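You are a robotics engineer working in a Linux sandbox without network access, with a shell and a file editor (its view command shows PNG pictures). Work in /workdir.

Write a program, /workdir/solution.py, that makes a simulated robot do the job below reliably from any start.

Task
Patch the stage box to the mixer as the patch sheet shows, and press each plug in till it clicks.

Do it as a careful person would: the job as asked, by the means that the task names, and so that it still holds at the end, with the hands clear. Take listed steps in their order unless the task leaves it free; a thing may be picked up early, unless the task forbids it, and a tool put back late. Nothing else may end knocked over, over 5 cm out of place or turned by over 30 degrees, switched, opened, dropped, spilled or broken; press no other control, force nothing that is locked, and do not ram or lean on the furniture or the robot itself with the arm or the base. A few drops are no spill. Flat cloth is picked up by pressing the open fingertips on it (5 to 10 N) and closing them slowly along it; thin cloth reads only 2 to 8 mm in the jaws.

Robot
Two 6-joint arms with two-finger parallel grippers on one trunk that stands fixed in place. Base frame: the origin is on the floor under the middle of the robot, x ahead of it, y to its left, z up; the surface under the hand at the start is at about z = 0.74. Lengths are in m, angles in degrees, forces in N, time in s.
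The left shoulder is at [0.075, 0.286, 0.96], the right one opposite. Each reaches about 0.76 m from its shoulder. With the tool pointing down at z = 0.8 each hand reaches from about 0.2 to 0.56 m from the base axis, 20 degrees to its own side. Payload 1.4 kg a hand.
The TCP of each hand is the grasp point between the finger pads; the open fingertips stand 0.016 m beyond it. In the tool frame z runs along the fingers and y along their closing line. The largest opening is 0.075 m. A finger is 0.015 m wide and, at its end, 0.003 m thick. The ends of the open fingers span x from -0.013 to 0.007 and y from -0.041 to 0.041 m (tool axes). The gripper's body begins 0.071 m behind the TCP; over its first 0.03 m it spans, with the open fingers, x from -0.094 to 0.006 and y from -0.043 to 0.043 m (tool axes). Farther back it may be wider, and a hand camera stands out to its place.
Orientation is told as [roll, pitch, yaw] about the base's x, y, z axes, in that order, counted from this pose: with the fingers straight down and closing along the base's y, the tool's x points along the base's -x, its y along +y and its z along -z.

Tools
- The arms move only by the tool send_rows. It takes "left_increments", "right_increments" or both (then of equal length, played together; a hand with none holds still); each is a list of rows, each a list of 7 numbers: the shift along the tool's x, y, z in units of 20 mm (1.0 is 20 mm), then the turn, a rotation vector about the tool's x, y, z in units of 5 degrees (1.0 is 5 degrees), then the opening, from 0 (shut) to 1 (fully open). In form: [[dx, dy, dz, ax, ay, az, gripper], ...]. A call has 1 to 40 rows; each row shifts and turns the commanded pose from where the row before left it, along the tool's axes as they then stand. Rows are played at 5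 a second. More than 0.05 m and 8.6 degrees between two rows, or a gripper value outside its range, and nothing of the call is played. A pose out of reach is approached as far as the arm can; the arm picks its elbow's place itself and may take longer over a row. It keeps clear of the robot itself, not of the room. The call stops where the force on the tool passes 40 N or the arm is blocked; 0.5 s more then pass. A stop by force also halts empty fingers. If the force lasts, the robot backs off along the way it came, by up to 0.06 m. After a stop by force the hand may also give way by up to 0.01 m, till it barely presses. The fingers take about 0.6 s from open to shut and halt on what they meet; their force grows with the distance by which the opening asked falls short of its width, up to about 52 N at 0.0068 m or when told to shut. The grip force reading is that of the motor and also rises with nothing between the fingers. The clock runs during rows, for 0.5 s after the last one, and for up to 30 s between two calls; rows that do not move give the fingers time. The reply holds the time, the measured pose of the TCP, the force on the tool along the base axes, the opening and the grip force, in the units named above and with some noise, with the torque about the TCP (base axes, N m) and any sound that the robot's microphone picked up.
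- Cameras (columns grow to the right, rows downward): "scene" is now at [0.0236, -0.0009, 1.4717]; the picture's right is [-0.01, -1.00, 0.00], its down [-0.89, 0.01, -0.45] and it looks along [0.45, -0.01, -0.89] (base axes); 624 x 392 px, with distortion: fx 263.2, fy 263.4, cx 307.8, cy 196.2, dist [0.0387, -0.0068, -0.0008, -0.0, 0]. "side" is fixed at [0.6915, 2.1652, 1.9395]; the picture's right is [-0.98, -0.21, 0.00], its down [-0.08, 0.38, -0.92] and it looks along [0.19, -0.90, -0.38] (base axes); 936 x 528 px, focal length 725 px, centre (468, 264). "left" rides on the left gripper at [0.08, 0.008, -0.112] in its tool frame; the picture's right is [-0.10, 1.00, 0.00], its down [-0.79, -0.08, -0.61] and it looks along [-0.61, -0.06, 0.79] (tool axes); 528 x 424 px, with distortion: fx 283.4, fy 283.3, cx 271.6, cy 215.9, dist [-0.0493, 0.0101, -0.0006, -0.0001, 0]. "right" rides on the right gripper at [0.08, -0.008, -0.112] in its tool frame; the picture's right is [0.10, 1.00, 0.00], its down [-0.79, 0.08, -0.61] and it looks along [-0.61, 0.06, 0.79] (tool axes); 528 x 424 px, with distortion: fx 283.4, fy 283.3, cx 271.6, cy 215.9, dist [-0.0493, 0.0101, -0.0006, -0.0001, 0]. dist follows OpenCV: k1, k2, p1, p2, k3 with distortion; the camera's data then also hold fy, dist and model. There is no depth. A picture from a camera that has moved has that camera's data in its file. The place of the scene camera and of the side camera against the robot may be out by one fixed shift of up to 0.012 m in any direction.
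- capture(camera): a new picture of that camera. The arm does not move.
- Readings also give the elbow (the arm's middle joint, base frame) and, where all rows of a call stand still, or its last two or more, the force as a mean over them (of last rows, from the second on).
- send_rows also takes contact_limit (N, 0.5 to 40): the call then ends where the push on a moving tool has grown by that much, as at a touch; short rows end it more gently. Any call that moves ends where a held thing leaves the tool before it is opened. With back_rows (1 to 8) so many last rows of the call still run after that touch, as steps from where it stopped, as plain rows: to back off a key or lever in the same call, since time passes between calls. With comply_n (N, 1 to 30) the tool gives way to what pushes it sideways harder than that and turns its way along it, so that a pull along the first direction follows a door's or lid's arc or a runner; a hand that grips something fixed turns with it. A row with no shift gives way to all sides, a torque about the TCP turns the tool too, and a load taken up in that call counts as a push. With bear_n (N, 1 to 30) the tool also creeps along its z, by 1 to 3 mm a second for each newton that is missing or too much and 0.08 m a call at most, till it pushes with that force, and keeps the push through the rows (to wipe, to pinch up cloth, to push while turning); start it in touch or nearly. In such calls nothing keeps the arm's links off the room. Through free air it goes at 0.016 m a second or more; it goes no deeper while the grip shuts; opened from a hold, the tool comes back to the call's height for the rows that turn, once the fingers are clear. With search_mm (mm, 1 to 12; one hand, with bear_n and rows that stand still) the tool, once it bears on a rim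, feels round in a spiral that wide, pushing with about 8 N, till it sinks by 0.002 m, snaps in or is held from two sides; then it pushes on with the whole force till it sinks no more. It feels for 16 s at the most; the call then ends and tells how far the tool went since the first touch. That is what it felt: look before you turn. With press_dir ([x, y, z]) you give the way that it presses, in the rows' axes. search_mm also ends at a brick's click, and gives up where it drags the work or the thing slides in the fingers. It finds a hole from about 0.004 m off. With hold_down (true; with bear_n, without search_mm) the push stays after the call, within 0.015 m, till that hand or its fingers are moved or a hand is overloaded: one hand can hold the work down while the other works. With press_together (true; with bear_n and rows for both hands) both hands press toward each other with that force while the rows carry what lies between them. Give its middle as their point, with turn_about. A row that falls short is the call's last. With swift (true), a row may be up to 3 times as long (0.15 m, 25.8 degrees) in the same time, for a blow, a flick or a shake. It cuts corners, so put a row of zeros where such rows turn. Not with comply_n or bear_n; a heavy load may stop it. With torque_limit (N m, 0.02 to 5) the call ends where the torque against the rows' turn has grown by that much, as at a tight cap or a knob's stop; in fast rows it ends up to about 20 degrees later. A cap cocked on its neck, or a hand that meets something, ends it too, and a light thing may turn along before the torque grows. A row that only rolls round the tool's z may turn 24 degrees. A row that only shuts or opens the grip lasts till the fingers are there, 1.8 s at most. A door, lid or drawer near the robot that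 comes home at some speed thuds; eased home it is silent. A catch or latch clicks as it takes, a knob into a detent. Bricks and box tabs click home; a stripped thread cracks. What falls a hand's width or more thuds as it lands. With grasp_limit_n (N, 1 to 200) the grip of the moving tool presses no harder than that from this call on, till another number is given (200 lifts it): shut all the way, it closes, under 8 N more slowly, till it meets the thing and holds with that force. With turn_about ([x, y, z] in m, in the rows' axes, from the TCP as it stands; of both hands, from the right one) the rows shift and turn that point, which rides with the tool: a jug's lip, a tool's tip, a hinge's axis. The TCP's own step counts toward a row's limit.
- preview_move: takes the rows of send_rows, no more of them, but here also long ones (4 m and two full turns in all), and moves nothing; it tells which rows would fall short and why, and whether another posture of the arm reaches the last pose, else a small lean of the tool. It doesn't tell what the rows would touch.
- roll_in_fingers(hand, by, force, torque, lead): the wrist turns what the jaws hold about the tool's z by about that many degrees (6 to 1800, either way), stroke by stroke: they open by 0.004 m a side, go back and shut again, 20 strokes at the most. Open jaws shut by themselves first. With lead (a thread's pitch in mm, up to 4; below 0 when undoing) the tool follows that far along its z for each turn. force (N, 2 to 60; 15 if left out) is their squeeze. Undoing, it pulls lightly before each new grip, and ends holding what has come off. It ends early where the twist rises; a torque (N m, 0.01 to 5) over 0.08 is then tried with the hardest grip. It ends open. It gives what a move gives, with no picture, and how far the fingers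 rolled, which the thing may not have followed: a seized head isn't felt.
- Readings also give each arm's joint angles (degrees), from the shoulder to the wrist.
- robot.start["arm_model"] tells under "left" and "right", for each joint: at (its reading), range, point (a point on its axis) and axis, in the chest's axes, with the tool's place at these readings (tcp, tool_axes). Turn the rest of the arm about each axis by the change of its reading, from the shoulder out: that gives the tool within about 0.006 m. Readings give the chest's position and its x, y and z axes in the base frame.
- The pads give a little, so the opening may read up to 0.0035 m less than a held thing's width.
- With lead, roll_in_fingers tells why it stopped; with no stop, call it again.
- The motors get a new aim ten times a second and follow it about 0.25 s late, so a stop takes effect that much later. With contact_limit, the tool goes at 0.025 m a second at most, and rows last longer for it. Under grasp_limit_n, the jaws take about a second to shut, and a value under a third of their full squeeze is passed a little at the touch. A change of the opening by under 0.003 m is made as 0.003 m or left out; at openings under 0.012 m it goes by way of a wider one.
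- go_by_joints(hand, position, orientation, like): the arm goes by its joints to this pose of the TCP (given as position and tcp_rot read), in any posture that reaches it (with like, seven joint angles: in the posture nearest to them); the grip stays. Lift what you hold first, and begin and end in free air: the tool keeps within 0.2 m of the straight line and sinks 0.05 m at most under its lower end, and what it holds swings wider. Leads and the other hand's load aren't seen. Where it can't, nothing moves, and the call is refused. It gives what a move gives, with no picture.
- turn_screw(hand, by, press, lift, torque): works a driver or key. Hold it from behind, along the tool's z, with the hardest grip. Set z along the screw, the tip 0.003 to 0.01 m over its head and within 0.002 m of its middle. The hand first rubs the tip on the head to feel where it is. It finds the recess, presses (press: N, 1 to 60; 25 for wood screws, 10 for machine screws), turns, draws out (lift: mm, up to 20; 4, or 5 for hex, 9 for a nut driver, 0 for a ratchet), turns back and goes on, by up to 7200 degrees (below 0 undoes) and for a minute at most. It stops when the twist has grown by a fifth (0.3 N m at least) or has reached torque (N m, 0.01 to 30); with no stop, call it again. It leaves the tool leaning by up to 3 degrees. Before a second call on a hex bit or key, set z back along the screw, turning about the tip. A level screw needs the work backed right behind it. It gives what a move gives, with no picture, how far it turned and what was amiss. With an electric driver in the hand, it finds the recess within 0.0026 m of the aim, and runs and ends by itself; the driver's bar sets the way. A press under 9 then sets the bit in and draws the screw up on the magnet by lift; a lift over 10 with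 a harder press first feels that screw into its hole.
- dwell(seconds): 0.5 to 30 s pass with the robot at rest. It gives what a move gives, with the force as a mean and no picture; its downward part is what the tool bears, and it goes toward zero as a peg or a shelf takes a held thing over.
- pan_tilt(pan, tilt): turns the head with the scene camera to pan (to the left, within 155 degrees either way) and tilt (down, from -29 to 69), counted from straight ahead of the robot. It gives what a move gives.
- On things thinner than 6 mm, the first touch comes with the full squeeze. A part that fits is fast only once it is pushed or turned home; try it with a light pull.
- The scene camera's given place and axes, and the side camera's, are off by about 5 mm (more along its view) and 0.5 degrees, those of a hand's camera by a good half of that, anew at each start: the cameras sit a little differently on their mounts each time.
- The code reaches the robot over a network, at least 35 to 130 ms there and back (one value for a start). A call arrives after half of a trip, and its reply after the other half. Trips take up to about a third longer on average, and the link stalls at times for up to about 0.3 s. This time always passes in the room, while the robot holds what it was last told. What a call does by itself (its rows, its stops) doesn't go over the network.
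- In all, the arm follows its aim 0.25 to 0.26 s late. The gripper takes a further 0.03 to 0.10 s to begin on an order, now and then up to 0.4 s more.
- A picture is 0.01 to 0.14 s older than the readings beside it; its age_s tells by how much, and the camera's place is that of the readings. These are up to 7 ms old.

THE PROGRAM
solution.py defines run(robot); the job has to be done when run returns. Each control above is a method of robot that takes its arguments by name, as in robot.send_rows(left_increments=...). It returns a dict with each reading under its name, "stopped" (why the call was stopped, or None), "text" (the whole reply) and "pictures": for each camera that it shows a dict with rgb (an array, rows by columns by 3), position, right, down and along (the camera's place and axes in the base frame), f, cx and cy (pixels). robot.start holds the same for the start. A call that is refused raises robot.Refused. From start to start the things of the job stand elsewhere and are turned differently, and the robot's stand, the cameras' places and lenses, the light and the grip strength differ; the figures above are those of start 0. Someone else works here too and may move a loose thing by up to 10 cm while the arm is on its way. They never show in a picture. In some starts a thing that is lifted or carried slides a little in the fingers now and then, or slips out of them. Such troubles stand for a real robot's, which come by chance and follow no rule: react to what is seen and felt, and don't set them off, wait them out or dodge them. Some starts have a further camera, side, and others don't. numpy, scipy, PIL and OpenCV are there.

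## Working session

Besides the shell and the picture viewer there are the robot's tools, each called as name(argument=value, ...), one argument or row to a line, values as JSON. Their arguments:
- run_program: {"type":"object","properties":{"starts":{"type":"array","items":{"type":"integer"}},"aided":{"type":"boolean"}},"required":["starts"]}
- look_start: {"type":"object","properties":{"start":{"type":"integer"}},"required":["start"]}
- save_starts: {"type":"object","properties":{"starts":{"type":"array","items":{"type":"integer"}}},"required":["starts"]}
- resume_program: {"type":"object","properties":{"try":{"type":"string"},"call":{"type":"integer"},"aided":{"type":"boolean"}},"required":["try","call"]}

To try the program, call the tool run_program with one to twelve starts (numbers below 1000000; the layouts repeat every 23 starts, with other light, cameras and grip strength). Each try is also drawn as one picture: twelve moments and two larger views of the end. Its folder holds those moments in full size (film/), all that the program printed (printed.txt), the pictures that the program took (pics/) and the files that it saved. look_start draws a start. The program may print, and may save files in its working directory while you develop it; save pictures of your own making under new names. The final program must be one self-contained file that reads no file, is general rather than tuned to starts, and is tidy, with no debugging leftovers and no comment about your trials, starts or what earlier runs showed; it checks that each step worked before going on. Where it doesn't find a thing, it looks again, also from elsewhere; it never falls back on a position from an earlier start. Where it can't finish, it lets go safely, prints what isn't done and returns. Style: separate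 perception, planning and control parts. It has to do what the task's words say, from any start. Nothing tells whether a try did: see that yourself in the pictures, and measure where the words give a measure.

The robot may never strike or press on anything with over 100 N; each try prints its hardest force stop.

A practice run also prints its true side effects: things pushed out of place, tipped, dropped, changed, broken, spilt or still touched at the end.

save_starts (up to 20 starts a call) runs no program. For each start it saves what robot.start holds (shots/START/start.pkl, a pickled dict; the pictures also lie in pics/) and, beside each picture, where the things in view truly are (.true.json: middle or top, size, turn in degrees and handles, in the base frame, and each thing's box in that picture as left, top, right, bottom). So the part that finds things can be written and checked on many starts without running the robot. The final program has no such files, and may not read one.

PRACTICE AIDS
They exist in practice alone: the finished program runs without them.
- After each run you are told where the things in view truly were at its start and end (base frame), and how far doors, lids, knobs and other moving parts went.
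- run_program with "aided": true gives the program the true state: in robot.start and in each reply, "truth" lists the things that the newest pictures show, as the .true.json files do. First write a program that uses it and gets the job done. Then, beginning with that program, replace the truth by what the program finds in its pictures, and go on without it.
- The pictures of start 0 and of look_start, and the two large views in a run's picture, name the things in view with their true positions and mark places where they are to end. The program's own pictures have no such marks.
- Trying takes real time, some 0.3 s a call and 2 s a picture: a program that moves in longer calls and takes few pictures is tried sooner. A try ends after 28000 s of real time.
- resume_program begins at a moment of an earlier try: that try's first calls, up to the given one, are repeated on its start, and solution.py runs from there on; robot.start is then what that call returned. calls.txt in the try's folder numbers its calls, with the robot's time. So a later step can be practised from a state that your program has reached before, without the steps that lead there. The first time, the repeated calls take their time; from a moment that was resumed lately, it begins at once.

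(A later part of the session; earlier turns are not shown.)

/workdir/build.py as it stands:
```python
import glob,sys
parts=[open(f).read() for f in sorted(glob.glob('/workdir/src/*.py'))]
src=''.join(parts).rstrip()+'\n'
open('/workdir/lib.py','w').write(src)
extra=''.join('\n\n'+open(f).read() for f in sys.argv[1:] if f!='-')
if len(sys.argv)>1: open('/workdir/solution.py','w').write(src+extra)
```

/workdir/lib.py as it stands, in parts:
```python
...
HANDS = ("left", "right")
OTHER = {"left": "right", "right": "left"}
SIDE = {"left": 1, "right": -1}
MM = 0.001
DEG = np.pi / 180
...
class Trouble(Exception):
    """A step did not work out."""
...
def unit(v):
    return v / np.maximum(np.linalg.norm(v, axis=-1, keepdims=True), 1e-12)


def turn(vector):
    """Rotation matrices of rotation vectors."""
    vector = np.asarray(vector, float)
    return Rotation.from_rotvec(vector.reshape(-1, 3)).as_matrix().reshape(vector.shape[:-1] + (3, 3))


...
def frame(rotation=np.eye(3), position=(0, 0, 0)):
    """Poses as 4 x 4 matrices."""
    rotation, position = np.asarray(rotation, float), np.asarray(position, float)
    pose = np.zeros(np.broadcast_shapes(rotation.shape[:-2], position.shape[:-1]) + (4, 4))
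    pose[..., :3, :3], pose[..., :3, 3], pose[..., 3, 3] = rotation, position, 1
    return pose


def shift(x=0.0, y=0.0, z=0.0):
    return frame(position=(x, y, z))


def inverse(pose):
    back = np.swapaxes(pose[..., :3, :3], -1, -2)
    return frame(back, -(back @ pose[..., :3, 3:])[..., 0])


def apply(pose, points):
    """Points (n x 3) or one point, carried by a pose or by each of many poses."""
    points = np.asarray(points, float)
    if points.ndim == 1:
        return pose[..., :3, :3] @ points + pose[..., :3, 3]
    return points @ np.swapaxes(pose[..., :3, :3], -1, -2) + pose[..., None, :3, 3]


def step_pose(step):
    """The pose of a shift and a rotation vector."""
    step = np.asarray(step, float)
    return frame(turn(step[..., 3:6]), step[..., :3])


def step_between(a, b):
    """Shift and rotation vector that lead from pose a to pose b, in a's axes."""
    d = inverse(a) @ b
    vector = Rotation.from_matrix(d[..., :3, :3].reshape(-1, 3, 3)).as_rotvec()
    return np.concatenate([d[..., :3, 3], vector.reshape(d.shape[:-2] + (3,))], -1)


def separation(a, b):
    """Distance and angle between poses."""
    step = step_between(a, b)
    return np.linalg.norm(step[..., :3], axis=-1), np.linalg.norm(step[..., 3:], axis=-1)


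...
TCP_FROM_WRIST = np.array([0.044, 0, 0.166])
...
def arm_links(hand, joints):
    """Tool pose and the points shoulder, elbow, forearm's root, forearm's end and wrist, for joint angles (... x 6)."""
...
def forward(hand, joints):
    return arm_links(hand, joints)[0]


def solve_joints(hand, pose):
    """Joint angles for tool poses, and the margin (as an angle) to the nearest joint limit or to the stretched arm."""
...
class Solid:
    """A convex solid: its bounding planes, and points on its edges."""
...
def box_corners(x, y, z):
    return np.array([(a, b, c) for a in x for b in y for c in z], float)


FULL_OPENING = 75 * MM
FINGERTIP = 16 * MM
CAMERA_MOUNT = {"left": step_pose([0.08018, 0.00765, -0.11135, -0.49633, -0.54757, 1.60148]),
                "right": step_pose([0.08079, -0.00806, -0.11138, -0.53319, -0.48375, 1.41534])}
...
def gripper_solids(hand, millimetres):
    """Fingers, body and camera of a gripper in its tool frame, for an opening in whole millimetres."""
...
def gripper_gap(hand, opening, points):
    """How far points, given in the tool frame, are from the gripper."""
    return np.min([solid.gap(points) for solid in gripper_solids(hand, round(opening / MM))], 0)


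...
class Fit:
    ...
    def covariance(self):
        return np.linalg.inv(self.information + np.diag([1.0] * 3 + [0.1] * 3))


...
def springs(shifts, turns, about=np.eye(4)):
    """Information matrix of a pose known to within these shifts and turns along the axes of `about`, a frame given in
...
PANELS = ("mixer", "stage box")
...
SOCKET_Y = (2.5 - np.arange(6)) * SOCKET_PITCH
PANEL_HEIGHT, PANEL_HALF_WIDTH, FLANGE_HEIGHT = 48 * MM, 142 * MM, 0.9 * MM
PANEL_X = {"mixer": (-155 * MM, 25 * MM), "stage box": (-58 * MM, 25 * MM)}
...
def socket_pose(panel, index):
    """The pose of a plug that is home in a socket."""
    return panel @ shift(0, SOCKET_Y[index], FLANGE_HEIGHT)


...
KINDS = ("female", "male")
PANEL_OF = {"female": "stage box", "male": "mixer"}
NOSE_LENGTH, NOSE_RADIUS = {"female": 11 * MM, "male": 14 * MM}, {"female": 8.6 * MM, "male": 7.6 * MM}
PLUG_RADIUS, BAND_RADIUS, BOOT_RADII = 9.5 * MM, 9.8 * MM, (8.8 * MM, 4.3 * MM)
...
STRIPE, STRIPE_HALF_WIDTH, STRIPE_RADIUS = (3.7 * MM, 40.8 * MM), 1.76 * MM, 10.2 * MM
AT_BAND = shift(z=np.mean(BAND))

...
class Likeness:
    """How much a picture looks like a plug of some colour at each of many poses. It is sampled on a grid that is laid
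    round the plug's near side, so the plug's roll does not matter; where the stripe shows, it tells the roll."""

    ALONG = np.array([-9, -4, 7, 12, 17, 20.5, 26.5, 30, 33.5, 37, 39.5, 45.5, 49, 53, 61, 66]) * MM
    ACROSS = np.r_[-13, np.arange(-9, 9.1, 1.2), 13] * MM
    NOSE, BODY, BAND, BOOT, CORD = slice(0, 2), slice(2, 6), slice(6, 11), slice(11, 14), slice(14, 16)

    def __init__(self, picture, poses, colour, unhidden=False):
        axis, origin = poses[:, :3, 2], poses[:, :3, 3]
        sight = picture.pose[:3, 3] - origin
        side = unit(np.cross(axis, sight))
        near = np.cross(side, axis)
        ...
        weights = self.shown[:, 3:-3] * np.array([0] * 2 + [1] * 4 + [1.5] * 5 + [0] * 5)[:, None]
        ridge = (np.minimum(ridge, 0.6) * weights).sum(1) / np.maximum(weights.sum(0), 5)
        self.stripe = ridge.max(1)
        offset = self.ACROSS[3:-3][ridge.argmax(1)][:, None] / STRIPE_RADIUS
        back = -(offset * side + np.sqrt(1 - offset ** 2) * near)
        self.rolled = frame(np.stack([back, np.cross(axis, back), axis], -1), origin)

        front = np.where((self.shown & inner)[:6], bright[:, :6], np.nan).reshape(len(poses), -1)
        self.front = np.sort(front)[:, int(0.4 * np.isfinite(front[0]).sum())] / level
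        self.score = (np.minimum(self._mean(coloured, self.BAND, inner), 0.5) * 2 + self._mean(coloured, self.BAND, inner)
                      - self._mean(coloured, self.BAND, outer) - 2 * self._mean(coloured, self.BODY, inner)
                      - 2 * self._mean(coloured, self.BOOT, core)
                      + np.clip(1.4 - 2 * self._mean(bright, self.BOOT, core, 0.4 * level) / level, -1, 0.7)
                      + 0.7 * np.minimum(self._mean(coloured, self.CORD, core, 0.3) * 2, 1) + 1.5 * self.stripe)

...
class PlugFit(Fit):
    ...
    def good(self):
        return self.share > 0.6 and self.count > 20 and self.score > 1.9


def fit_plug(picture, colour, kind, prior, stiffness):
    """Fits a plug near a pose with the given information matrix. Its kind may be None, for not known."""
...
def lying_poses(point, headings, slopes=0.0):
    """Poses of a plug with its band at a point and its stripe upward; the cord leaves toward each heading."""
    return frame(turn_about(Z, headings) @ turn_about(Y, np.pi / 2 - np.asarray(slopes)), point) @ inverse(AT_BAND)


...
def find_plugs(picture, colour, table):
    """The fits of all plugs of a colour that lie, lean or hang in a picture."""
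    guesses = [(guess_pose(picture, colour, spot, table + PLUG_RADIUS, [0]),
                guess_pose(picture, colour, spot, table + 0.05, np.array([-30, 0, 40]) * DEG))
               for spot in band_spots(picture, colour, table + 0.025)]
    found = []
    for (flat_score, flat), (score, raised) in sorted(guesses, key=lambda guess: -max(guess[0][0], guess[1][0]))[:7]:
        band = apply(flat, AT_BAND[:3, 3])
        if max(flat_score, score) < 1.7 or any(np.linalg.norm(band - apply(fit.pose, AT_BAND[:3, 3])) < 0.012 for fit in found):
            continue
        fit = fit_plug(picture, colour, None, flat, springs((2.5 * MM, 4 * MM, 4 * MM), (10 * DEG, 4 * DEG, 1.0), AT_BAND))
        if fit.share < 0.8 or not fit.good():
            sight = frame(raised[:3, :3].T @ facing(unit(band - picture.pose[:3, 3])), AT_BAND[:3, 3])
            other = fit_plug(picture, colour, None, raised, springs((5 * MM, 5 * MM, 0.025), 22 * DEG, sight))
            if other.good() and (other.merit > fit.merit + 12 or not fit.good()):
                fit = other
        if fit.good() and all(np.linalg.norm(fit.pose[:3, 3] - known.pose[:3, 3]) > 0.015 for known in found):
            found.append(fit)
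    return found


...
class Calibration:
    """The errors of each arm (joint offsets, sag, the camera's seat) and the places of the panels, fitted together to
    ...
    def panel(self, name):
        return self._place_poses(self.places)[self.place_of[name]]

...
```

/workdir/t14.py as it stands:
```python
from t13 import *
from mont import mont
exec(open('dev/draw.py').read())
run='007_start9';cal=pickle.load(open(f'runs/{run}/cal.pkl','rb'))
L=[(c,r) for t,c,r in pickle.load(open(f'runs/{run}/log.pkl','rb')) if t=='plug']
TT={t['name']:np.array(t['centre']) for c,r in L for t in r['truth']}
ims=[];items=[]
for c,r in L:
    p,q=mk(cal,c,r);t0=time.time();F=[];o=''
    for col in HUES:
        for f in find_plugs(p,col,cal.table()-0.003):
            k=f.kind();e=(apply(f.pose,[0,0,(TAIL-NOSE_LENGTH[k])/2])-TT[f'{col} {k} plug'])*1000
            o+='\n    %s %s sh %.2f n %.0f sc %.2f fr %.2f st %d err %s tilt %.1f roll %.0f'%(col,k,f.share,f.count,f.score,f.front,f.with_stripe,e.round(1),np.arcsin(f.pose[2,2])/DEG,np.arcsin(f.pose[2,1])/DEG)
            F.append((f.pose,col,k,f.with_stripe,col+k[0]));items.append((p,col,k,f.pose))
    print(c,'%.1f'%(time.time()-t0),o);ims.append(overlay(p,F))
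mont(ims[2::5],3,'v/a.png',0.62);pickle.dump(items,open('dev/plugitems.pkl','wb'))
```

```bash
cd /workdir; python3 - <<'E'
s=open('/workdir/src/35_plugs.py').read()
a=s.index('NOSE_LENGTH, NOSE_RADIUS =');b=s.index('AT_BAND =')
s=s[:a]+'''NOSE_LENGTH, NOSE_RADIUS = {"female": 11 * MM, "male": 13.9 * MM}, {"female": 8.9 * MM, "male": 7.9 * MM}
PLUG_RADIUS, BAND_RADIUS, BOOT_RADII = 9.9 * MM, 10.15 * MM, (9.6 * MM, 4.4 * MM)
BAND, TAIL = (22.85 * MM, 40.65 * MM), 57.2 * MM
STRIPE, STRIPE_HALF_WIDTH, STRIPE_RADIUS = (3.2 * MM, 37.8 * MM), 1.7 * MM, 10.05 * MM
'''+s[b:]
s=s.replace("[-9, -4, 7, 12, 17, 20.5, 26.5, 30, 33.5, 37, 39.5, 45.5, 49, 53, 61, 66]","[-9, -4, 6, 11, 16, 20, 25.5, 28.5, 31.5, 34.5, 37, 44.5, 48.5, 52.5, 61, 66]")
s=s.replace("self.front = np.sort(front)[:, int(0.4 * np.isfinite(front[0]).sum())] / level","self.front = np.nan_to_num(np.sort(front)[:, int(0.4 * np.isfinite(front[0]).sum())] / level, nan=0.5)")
s=s.replace("        if fit.good() and all(","        if fit.convincing() and all(").replace("if fit.share < 0.8 or not fit.good():","if fit.share < 0.85 or not fit.convincing():").replace("if other.good() and (other.merit > fit.merit + 12 or not fit.good()):","if other.convincing() and (other.merit > fit.merit + 12 or not fit.convincing()):")
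s=s.replace('''        return self.share > 0.6 and self.count > 20 and self.score > 1.9
''','''        """Whether the fit bears out a plug that was expected there."""
        return self.share > 0.66 and self.count > 18 and self.score > 2.2

    def convincing(self):
        """Whether the fit shows a plug where none was expected."""
        return self.share > 0.72 and self.count > 36 and self.score > 2.8
''')
open('/workdir/src/35_plugs.py','w').write(s)
s=open('/workdir/src/30_panels.py').read()
s=s.replace("FLANGE_HEIGHT = 48 * MM","FLANGE_HEIGHT = 52 * MM")
open('/workdir/src/30_panels.py','w').write(s)
E
python3 build.py; sed -i 's/cal.table()-0.003/cal.table()/' t14.py; cp dev/plugitems.pkl dev/plugitems0.pkl; python3 t14.py | awk '/^(left|right)/{printf "\n%s", $0; next}{printf " | %s %s %s %s sc%s fr%s t%s %s", $1,substr($2,1,1),$4,$6,$8,$10,$(NF-2),($0 ~ /[0-9][0-9][0-9]\.|[2-9][0-9]\.[0-9] /)?"BAD":""}' | cut -c1-230
cat > t17.py <<'E'
from lib import *
import pickle,time
np.set_printoptions(precision=2,suppress=True,linewidth=200)
items=pickle.load(open('dev/plugitems.pkl','rb'));rng=np.random.default_rng(0)
PL={('green', 'female'): ([ 427.23, -293.03,  749.03,  -13.84,   -0.24,   -0.12]), ('green', 'male'): ([ 421.37, -343.54,  749.17,   -7.42,   -0.13,    0.24]), ('blue', 'female'): ([470.2 , 145.2 , 749.5 , -30.93,  -0.08,  -0.22]), ('blue', 'male'): ([444.26, 102.4 , 749.47, -31.11,  -0.08,   0.02])}
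def pp(v): return frame(turn(v[3]*Z)@turn((np.pi/2+v[4])*Y)@turn(v[5]*Z),v[:3])
E={k:[] for k in KINDS};t0=time.time()
for p,c,k,T in items:
    if (c,k) not in PL: continue
    T0=pp(np.array(PL[c,k])/[1e3,1e3,1e3,57,57,57])
    if separation(T,T0)[0]>0.02: continue
    pr=T0@AT_BAND@step_pose(rng.normal(size=6)*[.004,.004,.004,.1,.1,.3])@inverse(AT_BAND)
    f=fit_plug(p,c,k,pr,springs(.005,[.12,.12,.4],AT_BAND));e=step_between(T0,f.pose)*[1e3,1e3,1e3,57,57,57];E[k].append(np.r_[e,f.share,np.sqrt(np.diag(f.covariance()))[[0,4]]*[1e3,57]])
for k in E: print(k,np.median(E[k],0),np.std(E[k],0),np.abs(E[k]).max(0),np.min(E[k],0)[6],sep='\n')
print((time.time()-t0)/55)
E
python3 t17.py
```

```text
right 3.6  | green f 1.00 92 sc3.99 fr0.28 t-0.9  | green m 0.99 80 sc3.99 fr0.73 t0.2 
right 2.9  | red f 0.89 70 sc3.75 fr0.25 t-0.8  | red m 0.89 68 sc3.54 fr0.73 t0.8  | green f 0.95 86 sc3.78 fr0.29 t-0.0  | green m 0.97 77 sc3.92 fr0.80 t0.1 
right 3.3  | green f 1.00 92 sc3.97 fr0.28 t-0.3  | green m 0.95 77 sc3.97 fr0.72 t0.7 
right 2.4  | green f 0.97 87 sc3.99 fr0.27 t0.4  | green m 0.95 76 sc3.96 fr0.68 t-0.1 
right 3.5  | red f 0.91 85 sc3.43 fr0.26 t-0.2  | red m 0.91 78 sc3.51 fr0.76 t0.8  | green f 0.96 86 sc3.97 fr0.29 t0.2  | green m 0.99 79 sc4.04 fr0.79 t0.2 
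right 3.2  | green f 1.00 92 sc3.95 fr0.29 t1.9  | green m 0.95 77 sc3.90 fr0.72 t1.6 
right 3.4  | green f 0.87 80 sc3.99 fr0.33 t-0.2  | green m 0.96 78 sc3.94 fr0.72 t0.7 
right 2.4  | green m 0.99 78 sc3.98 fr0.69 t0.1  | green f 0.99 89 sc3.96 fr0.28 t0.4 
right 3.5  | green f 1.00 92 sc3.99 fr0.28 t0.3  | green m 0.98 78 sc3.96 fr0.71 t-0.6 
right 3.2  | red f 0.99 79 sc4.02 fr0.28 t-1.3  | green f 0.91 81 sc3.91 fr0.28 t-0.0  | green m 0.94 75 sc3.96 fr0.64 t0.0 
right 3.0  | red f 0.97 58 sc4.04 fr0.31 t-2.3  | red m 0.98 59 sc3.96 fr0.77 t-0.9  | green f 0.97 87 sc3.98 fr0.28 t0.3  | green m 0.99 78 sc3.98 fr0.74 t0.1 
right 3.5  | green f 1.00 92 sc3.95 fr0.28 t0.2  | green m 0.98 79 sc3.96 fr0.71 t1.1 
right 2.6  | green f 0.99 89 sc3.98 fr0.29 t0.8  | green m 0.98 76 sc3.97 fr0.71 t0.6 
right 2.9  | green f 0.95 85 sc3.99 fr0.24 t0.4  | green m 0.94 74 sc3.95 fr0.57 t1.3  | blue f 0.89 44 sc3.57 fr0.43 t4.9 
left 3.2  | blue m 0.92 73 sc3.83 fr0.68 t-0.1  | blue f 0.93 83 sc3.91 fr0.32 t0.0 
left 3.2  | blue f 0.99 89 sc4.01 fr0.28 t0.5  | blue m 0.99 78 sc3.97 fr0.68 t-0.6 
left 3.0  | blue f 0.99 89 sc3.95 fr0.39 t0.4  | blue m 0.94 74 sc3.91 fr0.69 t-0.2 
left 3.1  | blue f 0.99 89 sc3.92 fr0.27 t0.4  | blue m 1.00 79 sc3.89 fr0.62 t-0.2 
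left 3.5  | blue f 0.96 86 sc4.01 fr0.25 t-0.2 
left 3.6  | blue f 0.97 87 sc4.00 fr0.29 t0.2  | blue m 0.97 77 sc3.95 fr0.66 t-0.2 
left 3.1  | blue f 0.97 87 sc3.94 fr0.37 t0.1  | blue m 0.95 76 sc3.85 fr0.73 t0.7 
left 4.2  | blue f 1.00 88 sc3.86 fr0.27 t0.1  | blue m 1.00 79 sc3.87 fr0.68 t0.0 
left 3.2  | blue m 0.95 76 sc3.93 fr0.70 t0.2 
left 3.9  | blue f 0.99 89 sc3.96 fr0.27 t-0.0  | blue m 0.99 78 sc3.89 fr0.62 t-0.3 
left 3.9  | blue f 0.98 88 sc4.01 fr0.32 t0.5 
left 3.6  | blue m 0.99 78 sc3.95 fr0.79 t0.3  | blue f 0.99 89 sc3.95 fr0.35 t0.3 
left 3.3  | blue m 0.96 76 sc3.93 fr0.74 t-0.1  | blue f 0.90 83 sc3.93 fr0.27 t0.2 
left 3.5  | blue f 0.95 85 sc3.96 fr0.23 t-0.0  | blue m 0.94 75 sc3.96 fr0.85 t0.1 
female
[-0.02 -0.09  0.04  0.03 -0.05  0.18  0.98  0.58  0.49]
[0.98 1.24 0.68 1.05 0.73 1.11 0.04 0.48 0.22]
[2.01 5.26 2.06 5.52 3.05 5.54 1.   3.06 1.25]
0.868995633187773
male
[ 0.09  0.03  0.09 -0.05  0.08 -0.01  0.97  0.76  0.57]
[0.74 0.71 0.42 0.27 0.48 0.45 0.02 0.19 0.15]
[2.28 1.6  0.94 0.62 1.54 1.15 1.   1.39 0.97]
0.9167717528373267
0.08853106065229936
```

```bash
cd /workdir; sed -i 's/\[:7\]:$/[:12]:/' src/35_plugs.py
cat > src/60_space.py <<'E'
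# ======================================================================================================================
# Planning: free space and routes
# ======================================================================================================================

ROBOT_BODY = [Solid(box_corners((-0.3, 0.14), (-0.42, 0.42), (0.86, 0.925))),
              Solid(box_corners((-0.3, 0.07), (-0.1, 0.1), (0.5, 1.6)))]
PANEL_SOLIDS = {name: [Solid(box_corners(PANEL_X[name], (-PANEL_HALF_WIDTH, PANEL_HALF_WIDTH), (-PANEL_HEIGHT, 0)))]
                for name in PANELS}
PANEL_SOLIDS["mixer"].append(Solid(box_corners((-0.15, -0.044), (-0.118, 0.118), (0, 0.01))))
PLUG_SPINE = np.linspace(-5 * MM, TAIL - 5 * MM, 6)[:, None] * Z
CORD_LENGTH = 0.42
HELD_OPENING = 19 * MM


def ramp(value, good, bad):
    """0 at a good value and better, 1 at a bad one, and growing as a square."""
    return np.maximum((value - good) / (bad - good), 0) ** 2


@lru_cache(maxsize=None)
def gripper_points(hand, millimetres):
    return np.vstack([solid.points for solid in gripper_solids(hand, millimetres)])


class Posture:
    """An arm at many joint angles (n x 6): points on its gripper, and balls that stand for its links and its load."""

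    def __init__(self, hand, joints, opening, grasp=None):
        self.hand, self.opening = hand, opening
        self.tool, links = arm_links(hand, np.atleast_2d(joints))
        self.points = apply(self.tool, gripper_points(hand, round(opening / MM)))
        _, elbow, root, end, wrist = np.moveaxis(links, 1, 0)
        self.balls = np.stack([elbow, wrist] + [root + share * (end - root) for share in np.linspace(0, 1, 7)], 1)
        self.radii = np.array([0.045, 0.042] + [0.04] * 7)
        if grasp is not None:
            self.balls = np.concatenate([self.balls, apply(self.tool @ inverse(grasp), PLUG_SPINE)], 1)
            self.radii = np.r_[self.radii, [PLUG_RADIUS] * len(PLUG_SPINE)]

    def gap_to_points(self, points, radii=0.0):
        return (gripper_gap(self.hand, self.opening, apply(inverse(self.tool), points)) - radii).min(-1)

    def gap_to_arm(self, other):
        apart = np.linalg.norm(self.balls[:, :, None] - other.balls[:, None], axis=-1) - self.radii[:, None] - other.radii
        gaps = [apart.min((1, 2))]
        near = np.linalg.norm(self.tool[:, :3, 3] - other.tool[:, :3, 3], axis=-1).min() < 0.42
        for a, b in ((self, other), (other, self)):
            gaps += [a.gap_to_points(b.balls, b.radii)] + ([a.gap_to_points(b.points)] if near else [])
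        return np.min(np.broadcast_arrays(*gaps), 0)


class Room:
    """What stands in the arms' way: the table, the panels, the sheet, the plugs that are in and the robot's trunk."""

    def __init__(self, calibration):
        self.calibration = calibration
        self.sheet = Solid(box_corners((0.6, 0.9), (-0.4, 0.3), (0.7, 1.08)))
        self.seated = []

    def gap(self, posture):
        """The arm's distance from everything but the table."""
        solids = [(np.eye(4), solid) for solid in ROBOT_BODY + [self.sheet]]
        solids += [(self.calibration.panel(name), solid) for name in self.calibration.place_of for solid in PANEL_SOLIDS[name]]
        gaps = []
        for pose, solid in solids:
            gaps.append(solid.gap(apply(inverse(pose), posture.points)).min(1))
            gaps.append((solid.gap(apply(inverse(pose), posture.balls)) - posture.radii).min(1))
        if self.seated:
            spines = np.vstack([apply(plug.socket(self.calibration), PLUG_SPINE) for plug in self.seated])
            gaps.append(posture.gap_to_points(spines, PLUG_RADIUS))
            gaps.append((np.linalg.norm(posture.balls[:, :, None] - spines, axis=-1).min(2) - posture.radii).min(1) - PLUG_RADIUS)
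        return np.min(gaps, 0)

    def height(self, posture, tips=True):
        """The arm's height over the table, with or without its fingertips."""
        counted = tips | (gripper_points(posture.hand, round(posture.opening / MM))[:, 2] < -20 * MM)
        lowest = np.minimum(posture.points[:, counted, 2].min(1), (posture.balls[..., 2] - posture.radii).min(1))
        return lowest - self.calibration.table()

    def depth_in_cords(self, posture):
        """How deep the gripper is in the space in which cords lie and arch."""
        depth = 0.05 - self.height(posture)
        for plug in self.seated:
            offset = posture.points - plug.socket(self.calibration)[:3, 3]
            depth = np.maximum(depth, np.minimum(0.16 - offset[..., 2], 0.12 - np.hypot(offset[..., 0], offset[..., 1])).max(1))
        return np.maximum(depth, 0)


def joint_line(a, b, step):
    count = max(1, int(np.ceil(np.abs((b - a) * (1.5, 1.5, 1.5, 1, 1, 1)).max() / step)))
    return a + np.arange(1, count + 1)[:, None] / count * (b - a)


def plan_route(room, hand, start, goal, opening, other, grasp=None, leash=None):
    """Joint angles to pass through on the way to the goal, clear of the room and of the other arm's posture.

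    With a plug in the hand, `leash` is the point to which its cord leads.
    """
    def measures(joints):
        posture = Posture(hand, joints, opening, grasp)
        gap = np.minimum(np.minimum(room.gap(posture), room.height(posture)), posture.gap_to_arm(other))
        reach = np.zeros(len(gap))
        if leash is not None:
            reach = np.linalg.norm(apply(posture.tool @ inverse(grasp), TAIL * Z) - leash, axis=-1)
        return gap, room.depth_in_cords(posture), reach

    def raised(pose, height):
        return shift(z=max(height - pose[2, 3], 0.02)) @ pose

    end_gaps, _, end_reaches = measures(np.array([start, goal]))
    first, last = forward(hand, start), forward(hand, goal)
    middle, table = forward(hand, (start + goal) / 2), room.calibration.table()
    options = [[]]
    for height in table + np.array([0.15, 0.22, 0.29]):
        options += [[raised(first, height)], [raised(last, height)], [raised(middle, height)],
                    [raised(first, height), raised(last, height)]]
    random = np.random.default_rng(0)
    for _ in range(80):
        options.append([frame(position=random.normal((0, 0.03 * SIDE[hand], 0.06), 0.05)) @ pose
                        @ frame(turn(random.normal(0, 0.2, 3))) for pose in ([middle], [first, last])[random.integers(2)]])
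    best, least = None, np.inf
    for number, vias in enumerate(options):
        if number == 13 and least < np.inf and not best[1]:
            break
        joints, margins = solve_joints(hand, np.array(vias).reshape(-1, 4, 4))
        corners = [start, *joints, goal]
        length = np.linalg.norm(np.diff(corners, axis=0), axis=1).sum()
        if (margins < 3 * DEG).any() or length > least:
            continue
        path = np.vstack([joint_line(a, b, 5 * DEG) for a, b in zip(corners, corners[1:])])
        gap, depth, reach = measures(path)
        tools = forward(hand, path)
        allowed = np.min([max(end_gap, -5 * MM) + 0.15 * separation(end, tools)[0] - 2 * MM
                          for end, end_gap in zip((first, last), end_gaps)] + [np.full(len(path), 0.025)], 0)
        stretch = np.maximum(reach - max(end_reaches.max(), CORD_LENGTH - 0.06), 0).max()
        crowding = np.maximum(allowed - gap, 0).max()
        cost = length + 3 * depth.sum() + 60 * stretch + 200 * crowding
        if (gap > np.minimum(allowed, 6 * MM)).all() and cost < least:
            best, least = (corners[1:], crowding > 5 * MM or stretch > 0.02), cost
    if best is None:
        raise Trouble(f"no free way for the {hand} arm")
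    return best[0]


GAZE = unit(np.array([-0.33, 0, 0.94]))


def camera_views(hand, target, distance, rotations):
    """Tool poses, one for each rotation, that show a point above the fingers in the hand's picture."""
    return frame(rotations, target - rotations @ (CAMERA_MOUNT[hand][:3, 3] + distance * GAZE))


def plan_view(room, hand, target, distance, rotation, other, roll_weight=0.3):
    """Joint angles for a look at a point, as near as may be to the wished distance and tool rotation, and their cost."""
    random = np.random.default_rng(0)
    turns = np.vstack([np.zeros(3), random.normal(0, 1, (600, 3)) * random.uniform(0.05, 0.5, (600, 1))])
    farther = np.r_[0, random.uniform(0, 1, 600) ** 3 * 0.12]
    rotations = rotation @ turn(turns)
    joints, margins = solve_joints(hand, camera_views(hand, target, (distance + farther)[:, None], rotations) )
    costs = (np.linalg.norm(rotations @ GAZE - rotation @ GAZE, axis=1) + roll_weight * np.linalg.norm(turns, axis=1)
             + 5 * farther + ramp(margins, 15 * DEG, 4 * DEG))
    order = [k for k in np.argsort(costs)[:120] if margins[k] > 6 * DEG]
    if not order:
        return None, np.inf
    posture = Posture(hand, joints[order], FULL_OPENING)
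    gap = np.minimum(np.minimum(room.gap(posture), room.height(posture)), posture.gap_to_arm(other))
    costs = np.where(gap > 0.02, costs[order] + 10 * room.depth_in_cords(posture), np.inf)
    return joints[order[costs.argmin()]], costs.min()


E
cat > src/65_grasps.py <<'E'
# ======================================================================================================================
# Planning: grasps, hand-overs and insertions
# ======================================================================================================================
# A grasp is the tool's pose in the plug's frame. A plug goes in from a grasp of its rear with the camera facing the
# stripe. Two hands fit on one plug only if one has its rear and the other its front, so they take turns at the ends.

FRONT, REAR = 7 * MM, 35 * MM
TAKING_OPENING, LEAVING_OPENING, BACK_OFF = 44 * MM, 32 * MM, 50 * MM


def grasp_pose(along, lean, bearing, depth=10 * MM):
    """The fingers cross the plug's axis `along` it and reach `depth` past it. They lean from the way the nose points
    by `lean` (below 0: with the camera toward the cord) and come from `bearing` round the axis, counted from the stripe."""
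    rotation = turn((bearing + np.pi * (lean < 0)) * Z) @ turn((np.pi - lean) * Y)
    crossing = np.array([1.5 * MM, 0, FINGERTIP - (depth - 5.5 * MM * abs(np.cos(lean))) / abs(np.sin(lean))])
    return frame(rotation, along * Z - rotation @ crossing)


def holds_rear(grasp):
    return apply(grasp, 8 * MM * Z)[2] > (FRONT + REAR) / 2


REAR_GRASPS = np.array([grasp_pose(REAR, lean * DEG, bearing * DEG) for lean in (32, 45)
                        for bearing in (0, 15, -15, 30, -30, 45, -45, 75, -75, 110, -110, 145, -145, 180)])
FRONT_GRASPS = np.array([grasp_pose(FRONT, lean * DEG, bearing * DEG) for lean in (115, 135, -120, -140)
                         for bearing in range(0, 360, 30)])


def meeting_poses(count=12000):
    """Poses of a plug in the air between the hands."""
    random = np.random.default_rng(0)
    return frame(Rotation.random(count, random).as_matrix(), random.uniform((0.3, -0.2, 0.92), (0.48, 0.2, 1.05), (count, 3)))


def posture_cost(hand, tools):
    """How awkward tool poses are: near a joint limit, near the trunk or low; infinite out of reach."""
    margin = solve_joints(hand, tools)[1]
    camera, wrist = apply(tools, CAMERA_MOUNT[hand][:3, 3]), apply(tools, -TCP_FROM_WRIST)
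    lowest = np.minimum(camera[..., 2], wrist[..., 2] - 0.04)
    cost = (0.5 * ramp(margin, 35 * DEG, 8 * DEG) + ramp(np.minimum(camera[..., 0], wrist[..., 0]), 0.2, 0.15)
            + 0.5 * ramp(lowest, 0.93, 0.85))
    return np.where(margin > 8 * DEG, cost, np.inf)


def grasps_gap(giver, held, grasps):
    """The least distance between the two grippers while each of the grasps takes over from the one held."""
    taker, gaps = OTHER[giver], []
    for back, away, openings in ((0, 0, (HELD_OPENING, TAKING_OPENING)), (0.025, 0, (HELD_OPENING, TAKING_OPENING)),
                                 (0, 0, (LEAVING_OPENING, HELD_OPENING)), (0, 0.025, (LEAVING_OPENING, HELD_OPENING))):
        relative = shift(z=away) @ inverse(held) @ grasps @ shift(z=-back)
        for hand, pose, opening, others in ((giver, relative, *openings), (taker, inverse(relative), *openings[::-1])):
            gaps.append(gripper_gap(hand, opening, apply(pose, gripper_points(OTHER[hand], round(others / MM)))).min(1))
    return np.min(gaps, 0)


class GraspPlanner:
    """Finds the cheapest way, through hand-overs, from a grasp of a plug to its socket."""

    MEETINGS = meeting_poses()
    known_costs, known_gaps = {}, {}

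    def __init__(self, room, socket, leash, tied):
        """`leash` is the point to which the plug's cord leads, and `tied` tells that it is fixed there."""
        self.room, self.socket, self.leash, self.tied = room, socket, leash, tied
        self.place_costs = self.place_cost(self.MEETINGS)
        self.values = {}

    def place_cost(self, poses):
        to_leash = self.leash - apply(poses, TAIL * Z)
        lead = np.linalg.norm(to_leash, axis=-1) + 0.03 * (1 - (unit(to_leash) * poses[..., :3, 2]).sum(-1))
        return (ramp(lead, 0.3, CORD_LENGTH - (0.04 if self.tied else -0.08)) + 0.3 * (1 - poses[..., 0, 2])
                + 0.15 * separation(poses, self.socket)[1])

    def insertion_cost(self, hand, grasp):
        """Infinite where the plug cannot be put in, and seen going in, from this grasp."""
        camera = apply(grasp, CAMERA_MOUNT[hand][:3, 3])
        bearing = np.arctan2(-camera[1], -camera[0])
        if abs(bearing) > 58 * DEG or not 0.035 < camera[2] < 0.135 or not holds_rear(grasp):
            return np.inf
        joints, margins = solve_joints(hand, shift(z=0.04) ** np.array([0, 1])[:, None, None] * 0 + np.array(
            [shift(z=rise) @ self.socket @ grasp for rise in (-3 * MM, 0.045)]))
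        if margins.min() < 4 * DEG:
            return np.inf
        gap = self.room.gap(Posture(hand, joints, LEAVING_OPENING)).min()
        if gap < 2 * MM:
            return np.inf
        return ramp(margins.min(), 25 * DEG, 4 * DEG) + ramp(gap, 12 * MM, 2 * MM) + 0.6 * ramp(abs(bearing), 0, 50 * DEG)

    def meeting_costs(self, hand, grasp, remember):
        key = hand, grasp.tobytes()
        costs = self.known_costs.get(key)
        if costs is None:
            costs = posture_cost(hand, self.MEETINGS @ grasp).astype(np.float32)
        if remember:
            self.known_costs[key] = costs
        return costs

    def hand_overs(self, giver, held, depth, remember=False):
        """The grasps that can take over from the one held, each with the cost from here to the socket, best first."""
        taker, grasps = OTHER[giver], FRONT_GRASPS if holds_rear(held) else REAR_GRASPS
        onward = np.array([self.value(taker, grasp, depth - 1, True) for grasp in grasps])
        if not np.isfinite(onward).any():
            return []
        key = giver, held.tobytes()
        gaps = self.known_gaps[key] if key in self.known_gaps else grasps_gap(giver, held, grasps)
        if remember:
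            self.known_gaps[key] = gaps
        giving = self.meeting_costs(giver, held, remember) + self.place_costs
        options = [(1 + rest + ramp(gap, 10 * MM, 3 * MM) + (giving + self.meeting_costs(taker, grasp, True)).min(), grasp)
                   for grasp, gap, rest in zip(grasps, gaps, onward) if gap > 3 * MM and rest < np.inf]
        return sorted((option for option in options if option[0] < np.inf), key=lambda option: option[0])

    def value(self, hand, grasp, depth=3, remember=False):
        """The cost from a grasp to the socket, with at most so many hand-overs."""
        key = hand, grasp.tobytes(), depth
        if key not in self.values:
            cost = self.insertion_cost(hand, grasp) if depth < 2 else self.value(hand, grasp, depth - 2, remember)
            if depth > 0 and cost > 2.5 + 1.5 * (depth > 1) and holds_rear(grasp) == (depth % 2 == 0):
                cost = min([cost] + [option[0] for option in self.hand_overs(hand, grasp, depth, remember)[:1]])
            self.values[key] = cost
        return self.values[key]

    def cost_to_go(self, hand, grasp):
        return self.value(hand, grasp, 2 if holds_rear(grasp) else 3)

    def meeting(self, giver, held, grasp, near=None):
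        """The best pose of the plug for a hand-over (rather near the given one), and its cost."""
        taker, random = OTHER[giver], np.random.default_rng(0)

        def costs_of(poses):
            costs = posture_cost(giver, poses @ held) + posture_cost(taker, poses @ grasp) + self.place_cost(poses)
            costs += 0.3 * (posture_cost(giver, poses @ held @ shift(z=-BACK_OFF)) + posture_cost(taker, poses @ grasp @ shift(z=-BACK_OFF)))
            if near is not None:
                distance, angle = separation(near, poses)
                costs += 3 * distance + 0.3 * angle
            return costs

        def checked(poses, count):
            costs = costs_of(poses)
            order = [k for k in np.argsort(costs)[:count] if costs[k] < np.inf]
            poses, costs = poses[order], costs[order]
            for back in (0, BACK_OFF) if order else ():
                giving, taking = (Posture(hand, solve_joints(hand, poses @ tool @ shift(z=-back))[0], TAKING_OPENING)
                                  for hand, tool in ((giver, held), (taker, grasp)))
                links = np.linalg.norm(giving.balls[:, :, None] - taking.balls[:, None], axis=-1).min((1, 2)) - 0.085
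                gap = np.min([links, self.room.gap(giving), self.room.gap(taking), giving.gap_to_points(taking.balls, taking.radii),
                              taking.gap_to_points(giving.balls, giving.radii)], 0)
                costs = costs + np.where(gap > 0.012, 0.5 * ramp(gap, 0.04, 0.012), np.inf)
                costs += 3 * (self.room.depth_in_cords(giving) + self.room.depth_in_cords(taking))
            order = np.argsort(costs)
            return poses[order], costs[order]

        poses, costs = checked(self.MEETINGS if near is None else np.concatenate([near[None], self.MEETINGS]), 60)
        for size in (1.0, 0.6, 0.3):
            if len(poses):
                seeds = np.repeat(poses[:6], 150, 0)
                steps = random.normal(0, size, (len(seeds), 6)) * ([0.025] * 3 + [0.2] * 3)
                steps[::150] = 0
                poses, costs = checked(seeds @ step_pose(steps), 50)
        return (poses[0], costs[0]) if len(poses) else (None, np.inf)

    def next_hand_over(self, giver, held, near=None):
        """The other hand's grasp and the plug's pose for the next hand-over."""
        best, least = None, np.inf
        options = self.hand_overs(giver, held, 2 if holds_rear(held) else 3)
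        giving = self.meeting_costs(giver, held, False) + self.place_costs
        for number, (cost, grasp) in enumerate(options[:12]):
            if number >= 4 and best is not None:
                break
            pose, meeting_cost = self.meeting(giver, held, grasp, near)
            cost += meeting_cost - (giving + self.meeting_costs(OTHER[giver], grasp, True)).min()
            if cost < least:
                best, least = (grasp, pose), cost
        if best is None:
            raise Trouble("no way to pass the plug to the other hand")
        return best

    def picks(self, pose, neighbours):
        """Ways to pick up a plug at a pose, as (cost, hand, grasp, opening), best first. `neighbours` are points in
        other plugs that lie about."""
        up = np.arctan2(-pose[2, 1], -pose[2, 0])
        lying = abs(pose[2, 2]) < 0.3
        depth = min(pose[2, 3] + pose[2, 2] * np.array([FRONT, REAR])) - self.room.calibration.table() - 1.0 * MM
        shapes = [(along, sign * lean * DEG, tilt * DEG) for along, leans in ((FRONT, (90, 102, 114, 125, 135)), (REAR, (60, 72, 85, 100)))
                  for lean in leans for sign in (1, -1) for tilt in ((0, 15, -15) if lying else (0, 30, -30, 60, -60, 90, -90))]
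        grasps = np.array([grasp_pose(along, lean, up + tilt, np.clip(depth - 0.012 * abs(np.sin(tilt)), 6 * MM, 0.01))
                           for along, lean, tilt in shapes])
        options = []
        for hand in HANDS:
            tools = np.stack([pose @ grasps, pose @ grasps @ shift(z=-0.022), pose @ grasps @ shift(z=-BACK_OFF),
                              shift(z=0.06) @ pose @ grasps])
            joints, margins = solve_joints(hand, tools)
            for k in np.flatnonzero(margins.min(0) > 4 * DEG):
                costs = []
                for opening in (38 * MM, 29 * MM):
                    posture = Posture(hand, joints[:, k], opening)
                    gap = min(self.room.gap(posture).min(), self.room.height(posture, tips=False).min())
                    crowding = posture.gap_to_points(neighbours, PLUG_RADIUS).min() if len(neighbours) else 1
                    cost = ramp(gap, 0.01, 1 * MM) + min(ramp(crowding, 5 * MM, 0), 3) + 0.3 * (opening < 0.03)
                    costs.append((cost if gap > 0.5 * MM else np.inf, opening))
                cost, opening = min(costs)
                cost += ramp(margins[:, k].min(), 15 * DEG, 4 * DEG) + abs(shapes[k][2]) * (3 if lying else 0.5)
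                options.append((cost, hand, grasps[k], opening))
        ranked = []
        for cost, hand, grasp, opening in sorted(options, key=lambda option: option[0]):
            if cost < min([np.inf] + [option[0] - 1 for option in ranked]):
                ranked.append((cost + self.cost_to_go(hand, grasp), hand, grasp, opening))
        return sorted((option for option in ranked if option[0] < np.inf), key=lambda option: option[0])


E
python3 - <<'E'
s=open('/workdir/src/65_grasps.py').read()
s=s.replace('''solve_joints(hand, shift(z=0.04) ** np.array([0, 1])[:, None, None] * 0 + np.array(
            [shift(z=rise) @ self.socket @ grasp for rise in (-3 * MM, 0.045)]))''','''solve_joints(hand, np.array([shift(z=-3 * MM), shift(z=0.045)]) @ self.socket @ grasp)''')
open('/workdir/src/65_grasps.py','w').write(s)
s=open('/workdir/src/60_space.py').read()
s=s.replace("rotations @ (CAMERA_MOUNT[hand][:3, 3] + distance * GAZE))","rotations @ CAMERA_MOUNT[hand][:3, 3] - distance * (rotations @ GAZE))").replace("rotations) )","rotations))")
open('/workdir/src/60_space.py','w').write(s)
E
python3 build.py; cat > t18.py <<'E'
from lib import *
import pickle,time,json,glob,sys
np.set_printoptions(precision=2,suppress=True,linewidth=200)
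print(len(gripper_points('left',19)),sum(len(s.planes) for s in gripper_solids('left',19)))
def desc(g):
    z=g[:3,2];b=np.arccos(-z[2])/DEG*(1 if g[2,0]<0 else -1);return '%s b%.0f f%.0f'%('R' if holds_rear(g) else 'N',b,np.arctan2(z[1],z[0])/DEG)
def rpy(T): return Rotation.from_matrix(T[:3,:3]@np.diag([-1.,1,-1])).as_euler('xyz',degrees=True).round()
SH={'red':(0,2),'blue':(1,0),'yellow':(2,5),'green':(4,1),'orange':(5,4)}
def scene(s):
    TT={}
    for f in glob.glob(f'shots/{s}/pics/*.true.json'):
        j=json.load(open(f));j=j['things'] if isinstance(j,dict) else j
        for t in j: TT[t['name']]=t
    m=TT['six channel mixer'];yaw=(m['yaw']+90)*DEG;cal=Calibration();c=np.array(m['centre'])
    cal.places=np.array([[c[0]+.065,c[1]+.065*yaw,.792,yaw],[c[0]+.185,c[1],.792,0]]);cal.place_of={'mixer':0,'stage box':1}
    room=Room(cal);room.sheet=Solid(apply(cal.panel('stage box'),np.array([(x+.3*z,y,z) for x in(.075,.3) for y in(-.25,.25) for z in(-.05,.28)])))
    return TT,cal,room
if __name__=='__main__':
  for s in map(int,sys.argv[1:]):
    TT,cal,room=scene(s);print('start',s,cal.places[0])
    for col in SH:
      for ki,k in enumerate(KINDS):
        t0=time.time();c=np.array(TT[f'{col} {k} plug']['centre']);o=np.array(TT[f'{col} {KINDS[1-ki]} plug']['centre']);d=(c-o)*np.sign(c[1]-o[1])
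        T=lying_poses(c,np.arctan2(-d[0],d[1]))@shift(z=.009)
        so=socket_pose(cal.panel(PANEL_OF[k]),SH[col][ki]);leash=o+[.03,0,0] if ki==0 else apply(socket_pose(cal.panel('stage box'),SH[col][0]),TAIL*Z)
        P=GraspPlanner(room,so,leash,ki==1);ops=P.picks(T,np.zeros((0,3)));t1=time.time()
        if not ops: print(col,k,c,'NONE');continue
        cost,h,g,op=ops[0];txt='%s %s %s %.1f %s %s'%(col,k[0],c[:2],cost,h,desc(g))
        for _ in range(3):
            if P.insertion_cost(h,g)<3: break
            g2,M=P.next_hand_over(h,g);txt+=' -> %s@%s %s %s gap%.0f'%(desc(g2),M[:3,3],rpy(M@g),rpy(M@g2),grasps_gap(h,g,g2[None])[0]*1000);h,g=OTHER[h],g2
        print(txt,'ins %.1f'%P.insertion_cost(h,g),'%.1fs %.1fs'%(t1-t0,time.time()-t1))
E
python3 t18.py 0 7
```

```text
278 56
start 0 [ 0.39 -0.13  0.79  0.05]
red f [ 0.41 -0.42] 2.2 right N b125 f0 -> R b45 f-15@[ 0.36 -0.21  0.9 ] [-39. -26.  60.] [-61.  29.   1.] gap9 ins 0.1 5.4s 0.7s
red m [ 0.42 -0.47] 1.4 right N b125 f0 -> R b45 f-15@[ 0.4  -0.11  0.95] [-63. -43.  74.] [-53.   4.   3.] gap9 ins 0.1 0.5s 0.7s
blue f [0.37 0.1 ] 1.4 left N b125 f0 -> R b45 f15@[0.37 0.09 0.93] [ 45. -44. -62.] [47. 16. -5.] gap9 ins 0.1 1.4s 0.7s
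blue m [0.36 0.05] 1.9 right N b114 f0 -> R b32 f0@[ 0.36 -0.11  0.91] [-47. -35.  67.] [-43.  29.  12.] gap7 ins 0.0 1.0s 0.7s
yellow f [0.26 0.34] 2.9 left R b85 f0 -> N b135 f90@[0.35 0.18 0.96] [-32. -14.  20.] [ 79. -36. -24.] gap12 -> R b45 f-15@[0.3  0.07 0.94] [ 70. -38.   2.] [-54.  13.   9.] gap9 ins 0.2 0.7s 1.7s
yellow m [0.25 0.29] 3.5 left R b85 f0 -> N b135 f60@[0.46 0.07 0.98] [-25. -27.   8.] [ 75. -60. -43.] gap12 -> R b45 f-45@[ 0.34 -0.06  1.04] [ 66. -56. -12.] [-59.  -6.  -9.] gap9 ins 1.0 0.5s 1.5s
green f [ 0.25 -0.31] 3.1 right R b60 f0 -> N b135 f-90@[ 0.33 -0.13  0.93] [ 54.   6. -15.] [-52. -45.  -4.] gap10 -> R b45 f0@[ 0.3  -0.1   0.93] [-58. -44. -11.] [ 52.  16. -14.] gap9 ins 0.0 0.4s 1.4s
green m [ 0.24 -0.36] 2.5 right R b85 f0 -> N b135 f-90@[ 0.37 -0.15  0.99] [ 35. -21.  -9.] [-84. -43.  39.] gap12 -> R b45 f0@[0.39 0.04 0.97] [-59. -56.   2.] [53.  4. -1.] gap9 ins 0.0 0.6s 1.4s
orange f [0.29 0.23] 3.0 left N b102 f15 -> R b45 f45@[0.37 0.07 0.91] [ 15. -53. -39.] [30. -4. -6.] gap6 ins 0.6 0.4s 0.7s
orange m [0.31 0.18] 2.1 left N b102 f0 -> R b45 f30@[0.38 0.01 0.93] [ 21. -58. -38.] [ 30. -10.  -0.] gap5 ins 0.3 1.3s 0.7s
start 7 [ 0.45 -0.18  0.79  0.02]
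red f [ 0.46 -0.44] 2.6 right N b135 f0 -> R b45 f-15@[ 0.33 -0.23  0.93] [-33. -32.  62.] [-58.  37.   1.] gap9 ins 0.4 1.0s 0.7s
red m [ 0.44 -0.49] 1.5 right N b125 f0 -> R b45 f-15@[ 0.4  -0.11  0.97] [-63. -41.  74.] [-55.   5.   3.] gap9 ins 0.2 0.4s 0.7s
blue f [0.42 0.04] 1.4 left N b125 f0 -> R b45 f15@[0.37 0.09 0.93] [ 45. -44. -62.] [47. 16. -5.] gap9 ins 0.1 0.6s 0.7s
blue m [ 0.42 -0.01] 2.3 left N b125 f-15 -> R b45 f0@[0.39 0.08 0.93] [ 53. -49. -68.] [46.  8. -5.] gap9 ins 0.0 0.5s 0.7s
yellow f [0.3  0.32] 2.2 left N b102 f0 -> R b45 f30@[0.38 0.13 0.9 ] [ 23. -48. -44.] [37. -3. -6.] gap5 ins 0.3 0.4s 0.7s
yellow m [0.32 0.28] 2.1 left N b102 f0 -> R b45 f30@[0.39 0.04 0.94] [ 27. -60. -40.] [ 31. -13.   2.] gap5 ins 0.3 0.4s 0.7s
green f [ 0.35 -0.4 ] 2.8 right R b85 f0 -> N b135 f-90@[ 0.35 -0.24  0.95] [ 35. -11. -23.] [-75. -35.  19.] gap12 -> R b45 f0@[ 0.37 -0.2   0.95] [-52. -58. -28.] [ 56.   2. -26.] gap9 ins 0.0 0.6s 1.4s
green m [ 0.33 -0.45] 1.8 right N b114 f0 -> R b45 f-30@[ 0.38 -0.13  0.94] [-51. -45.  57.] [-56.  -5.  -5.] gap6 ins 0.3 1.0s 0.7s
orange f [0.37 0.15] 1.4 left N b125 f0 -> R b45 f15@[0.39 0.09 0.93] [ 53. -45. -68.] [49. 10. -5.] gap9 ins 0.1 0.3s 0.7s
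orange m [0.34 0.11] 1.4 left N b125 f0 -> R b45 f15@[0.44 0.   0.94] [ 58. -47. -75.] [48.  6. -8.] gap9 ins 0.1 0.7s 0.7s
```

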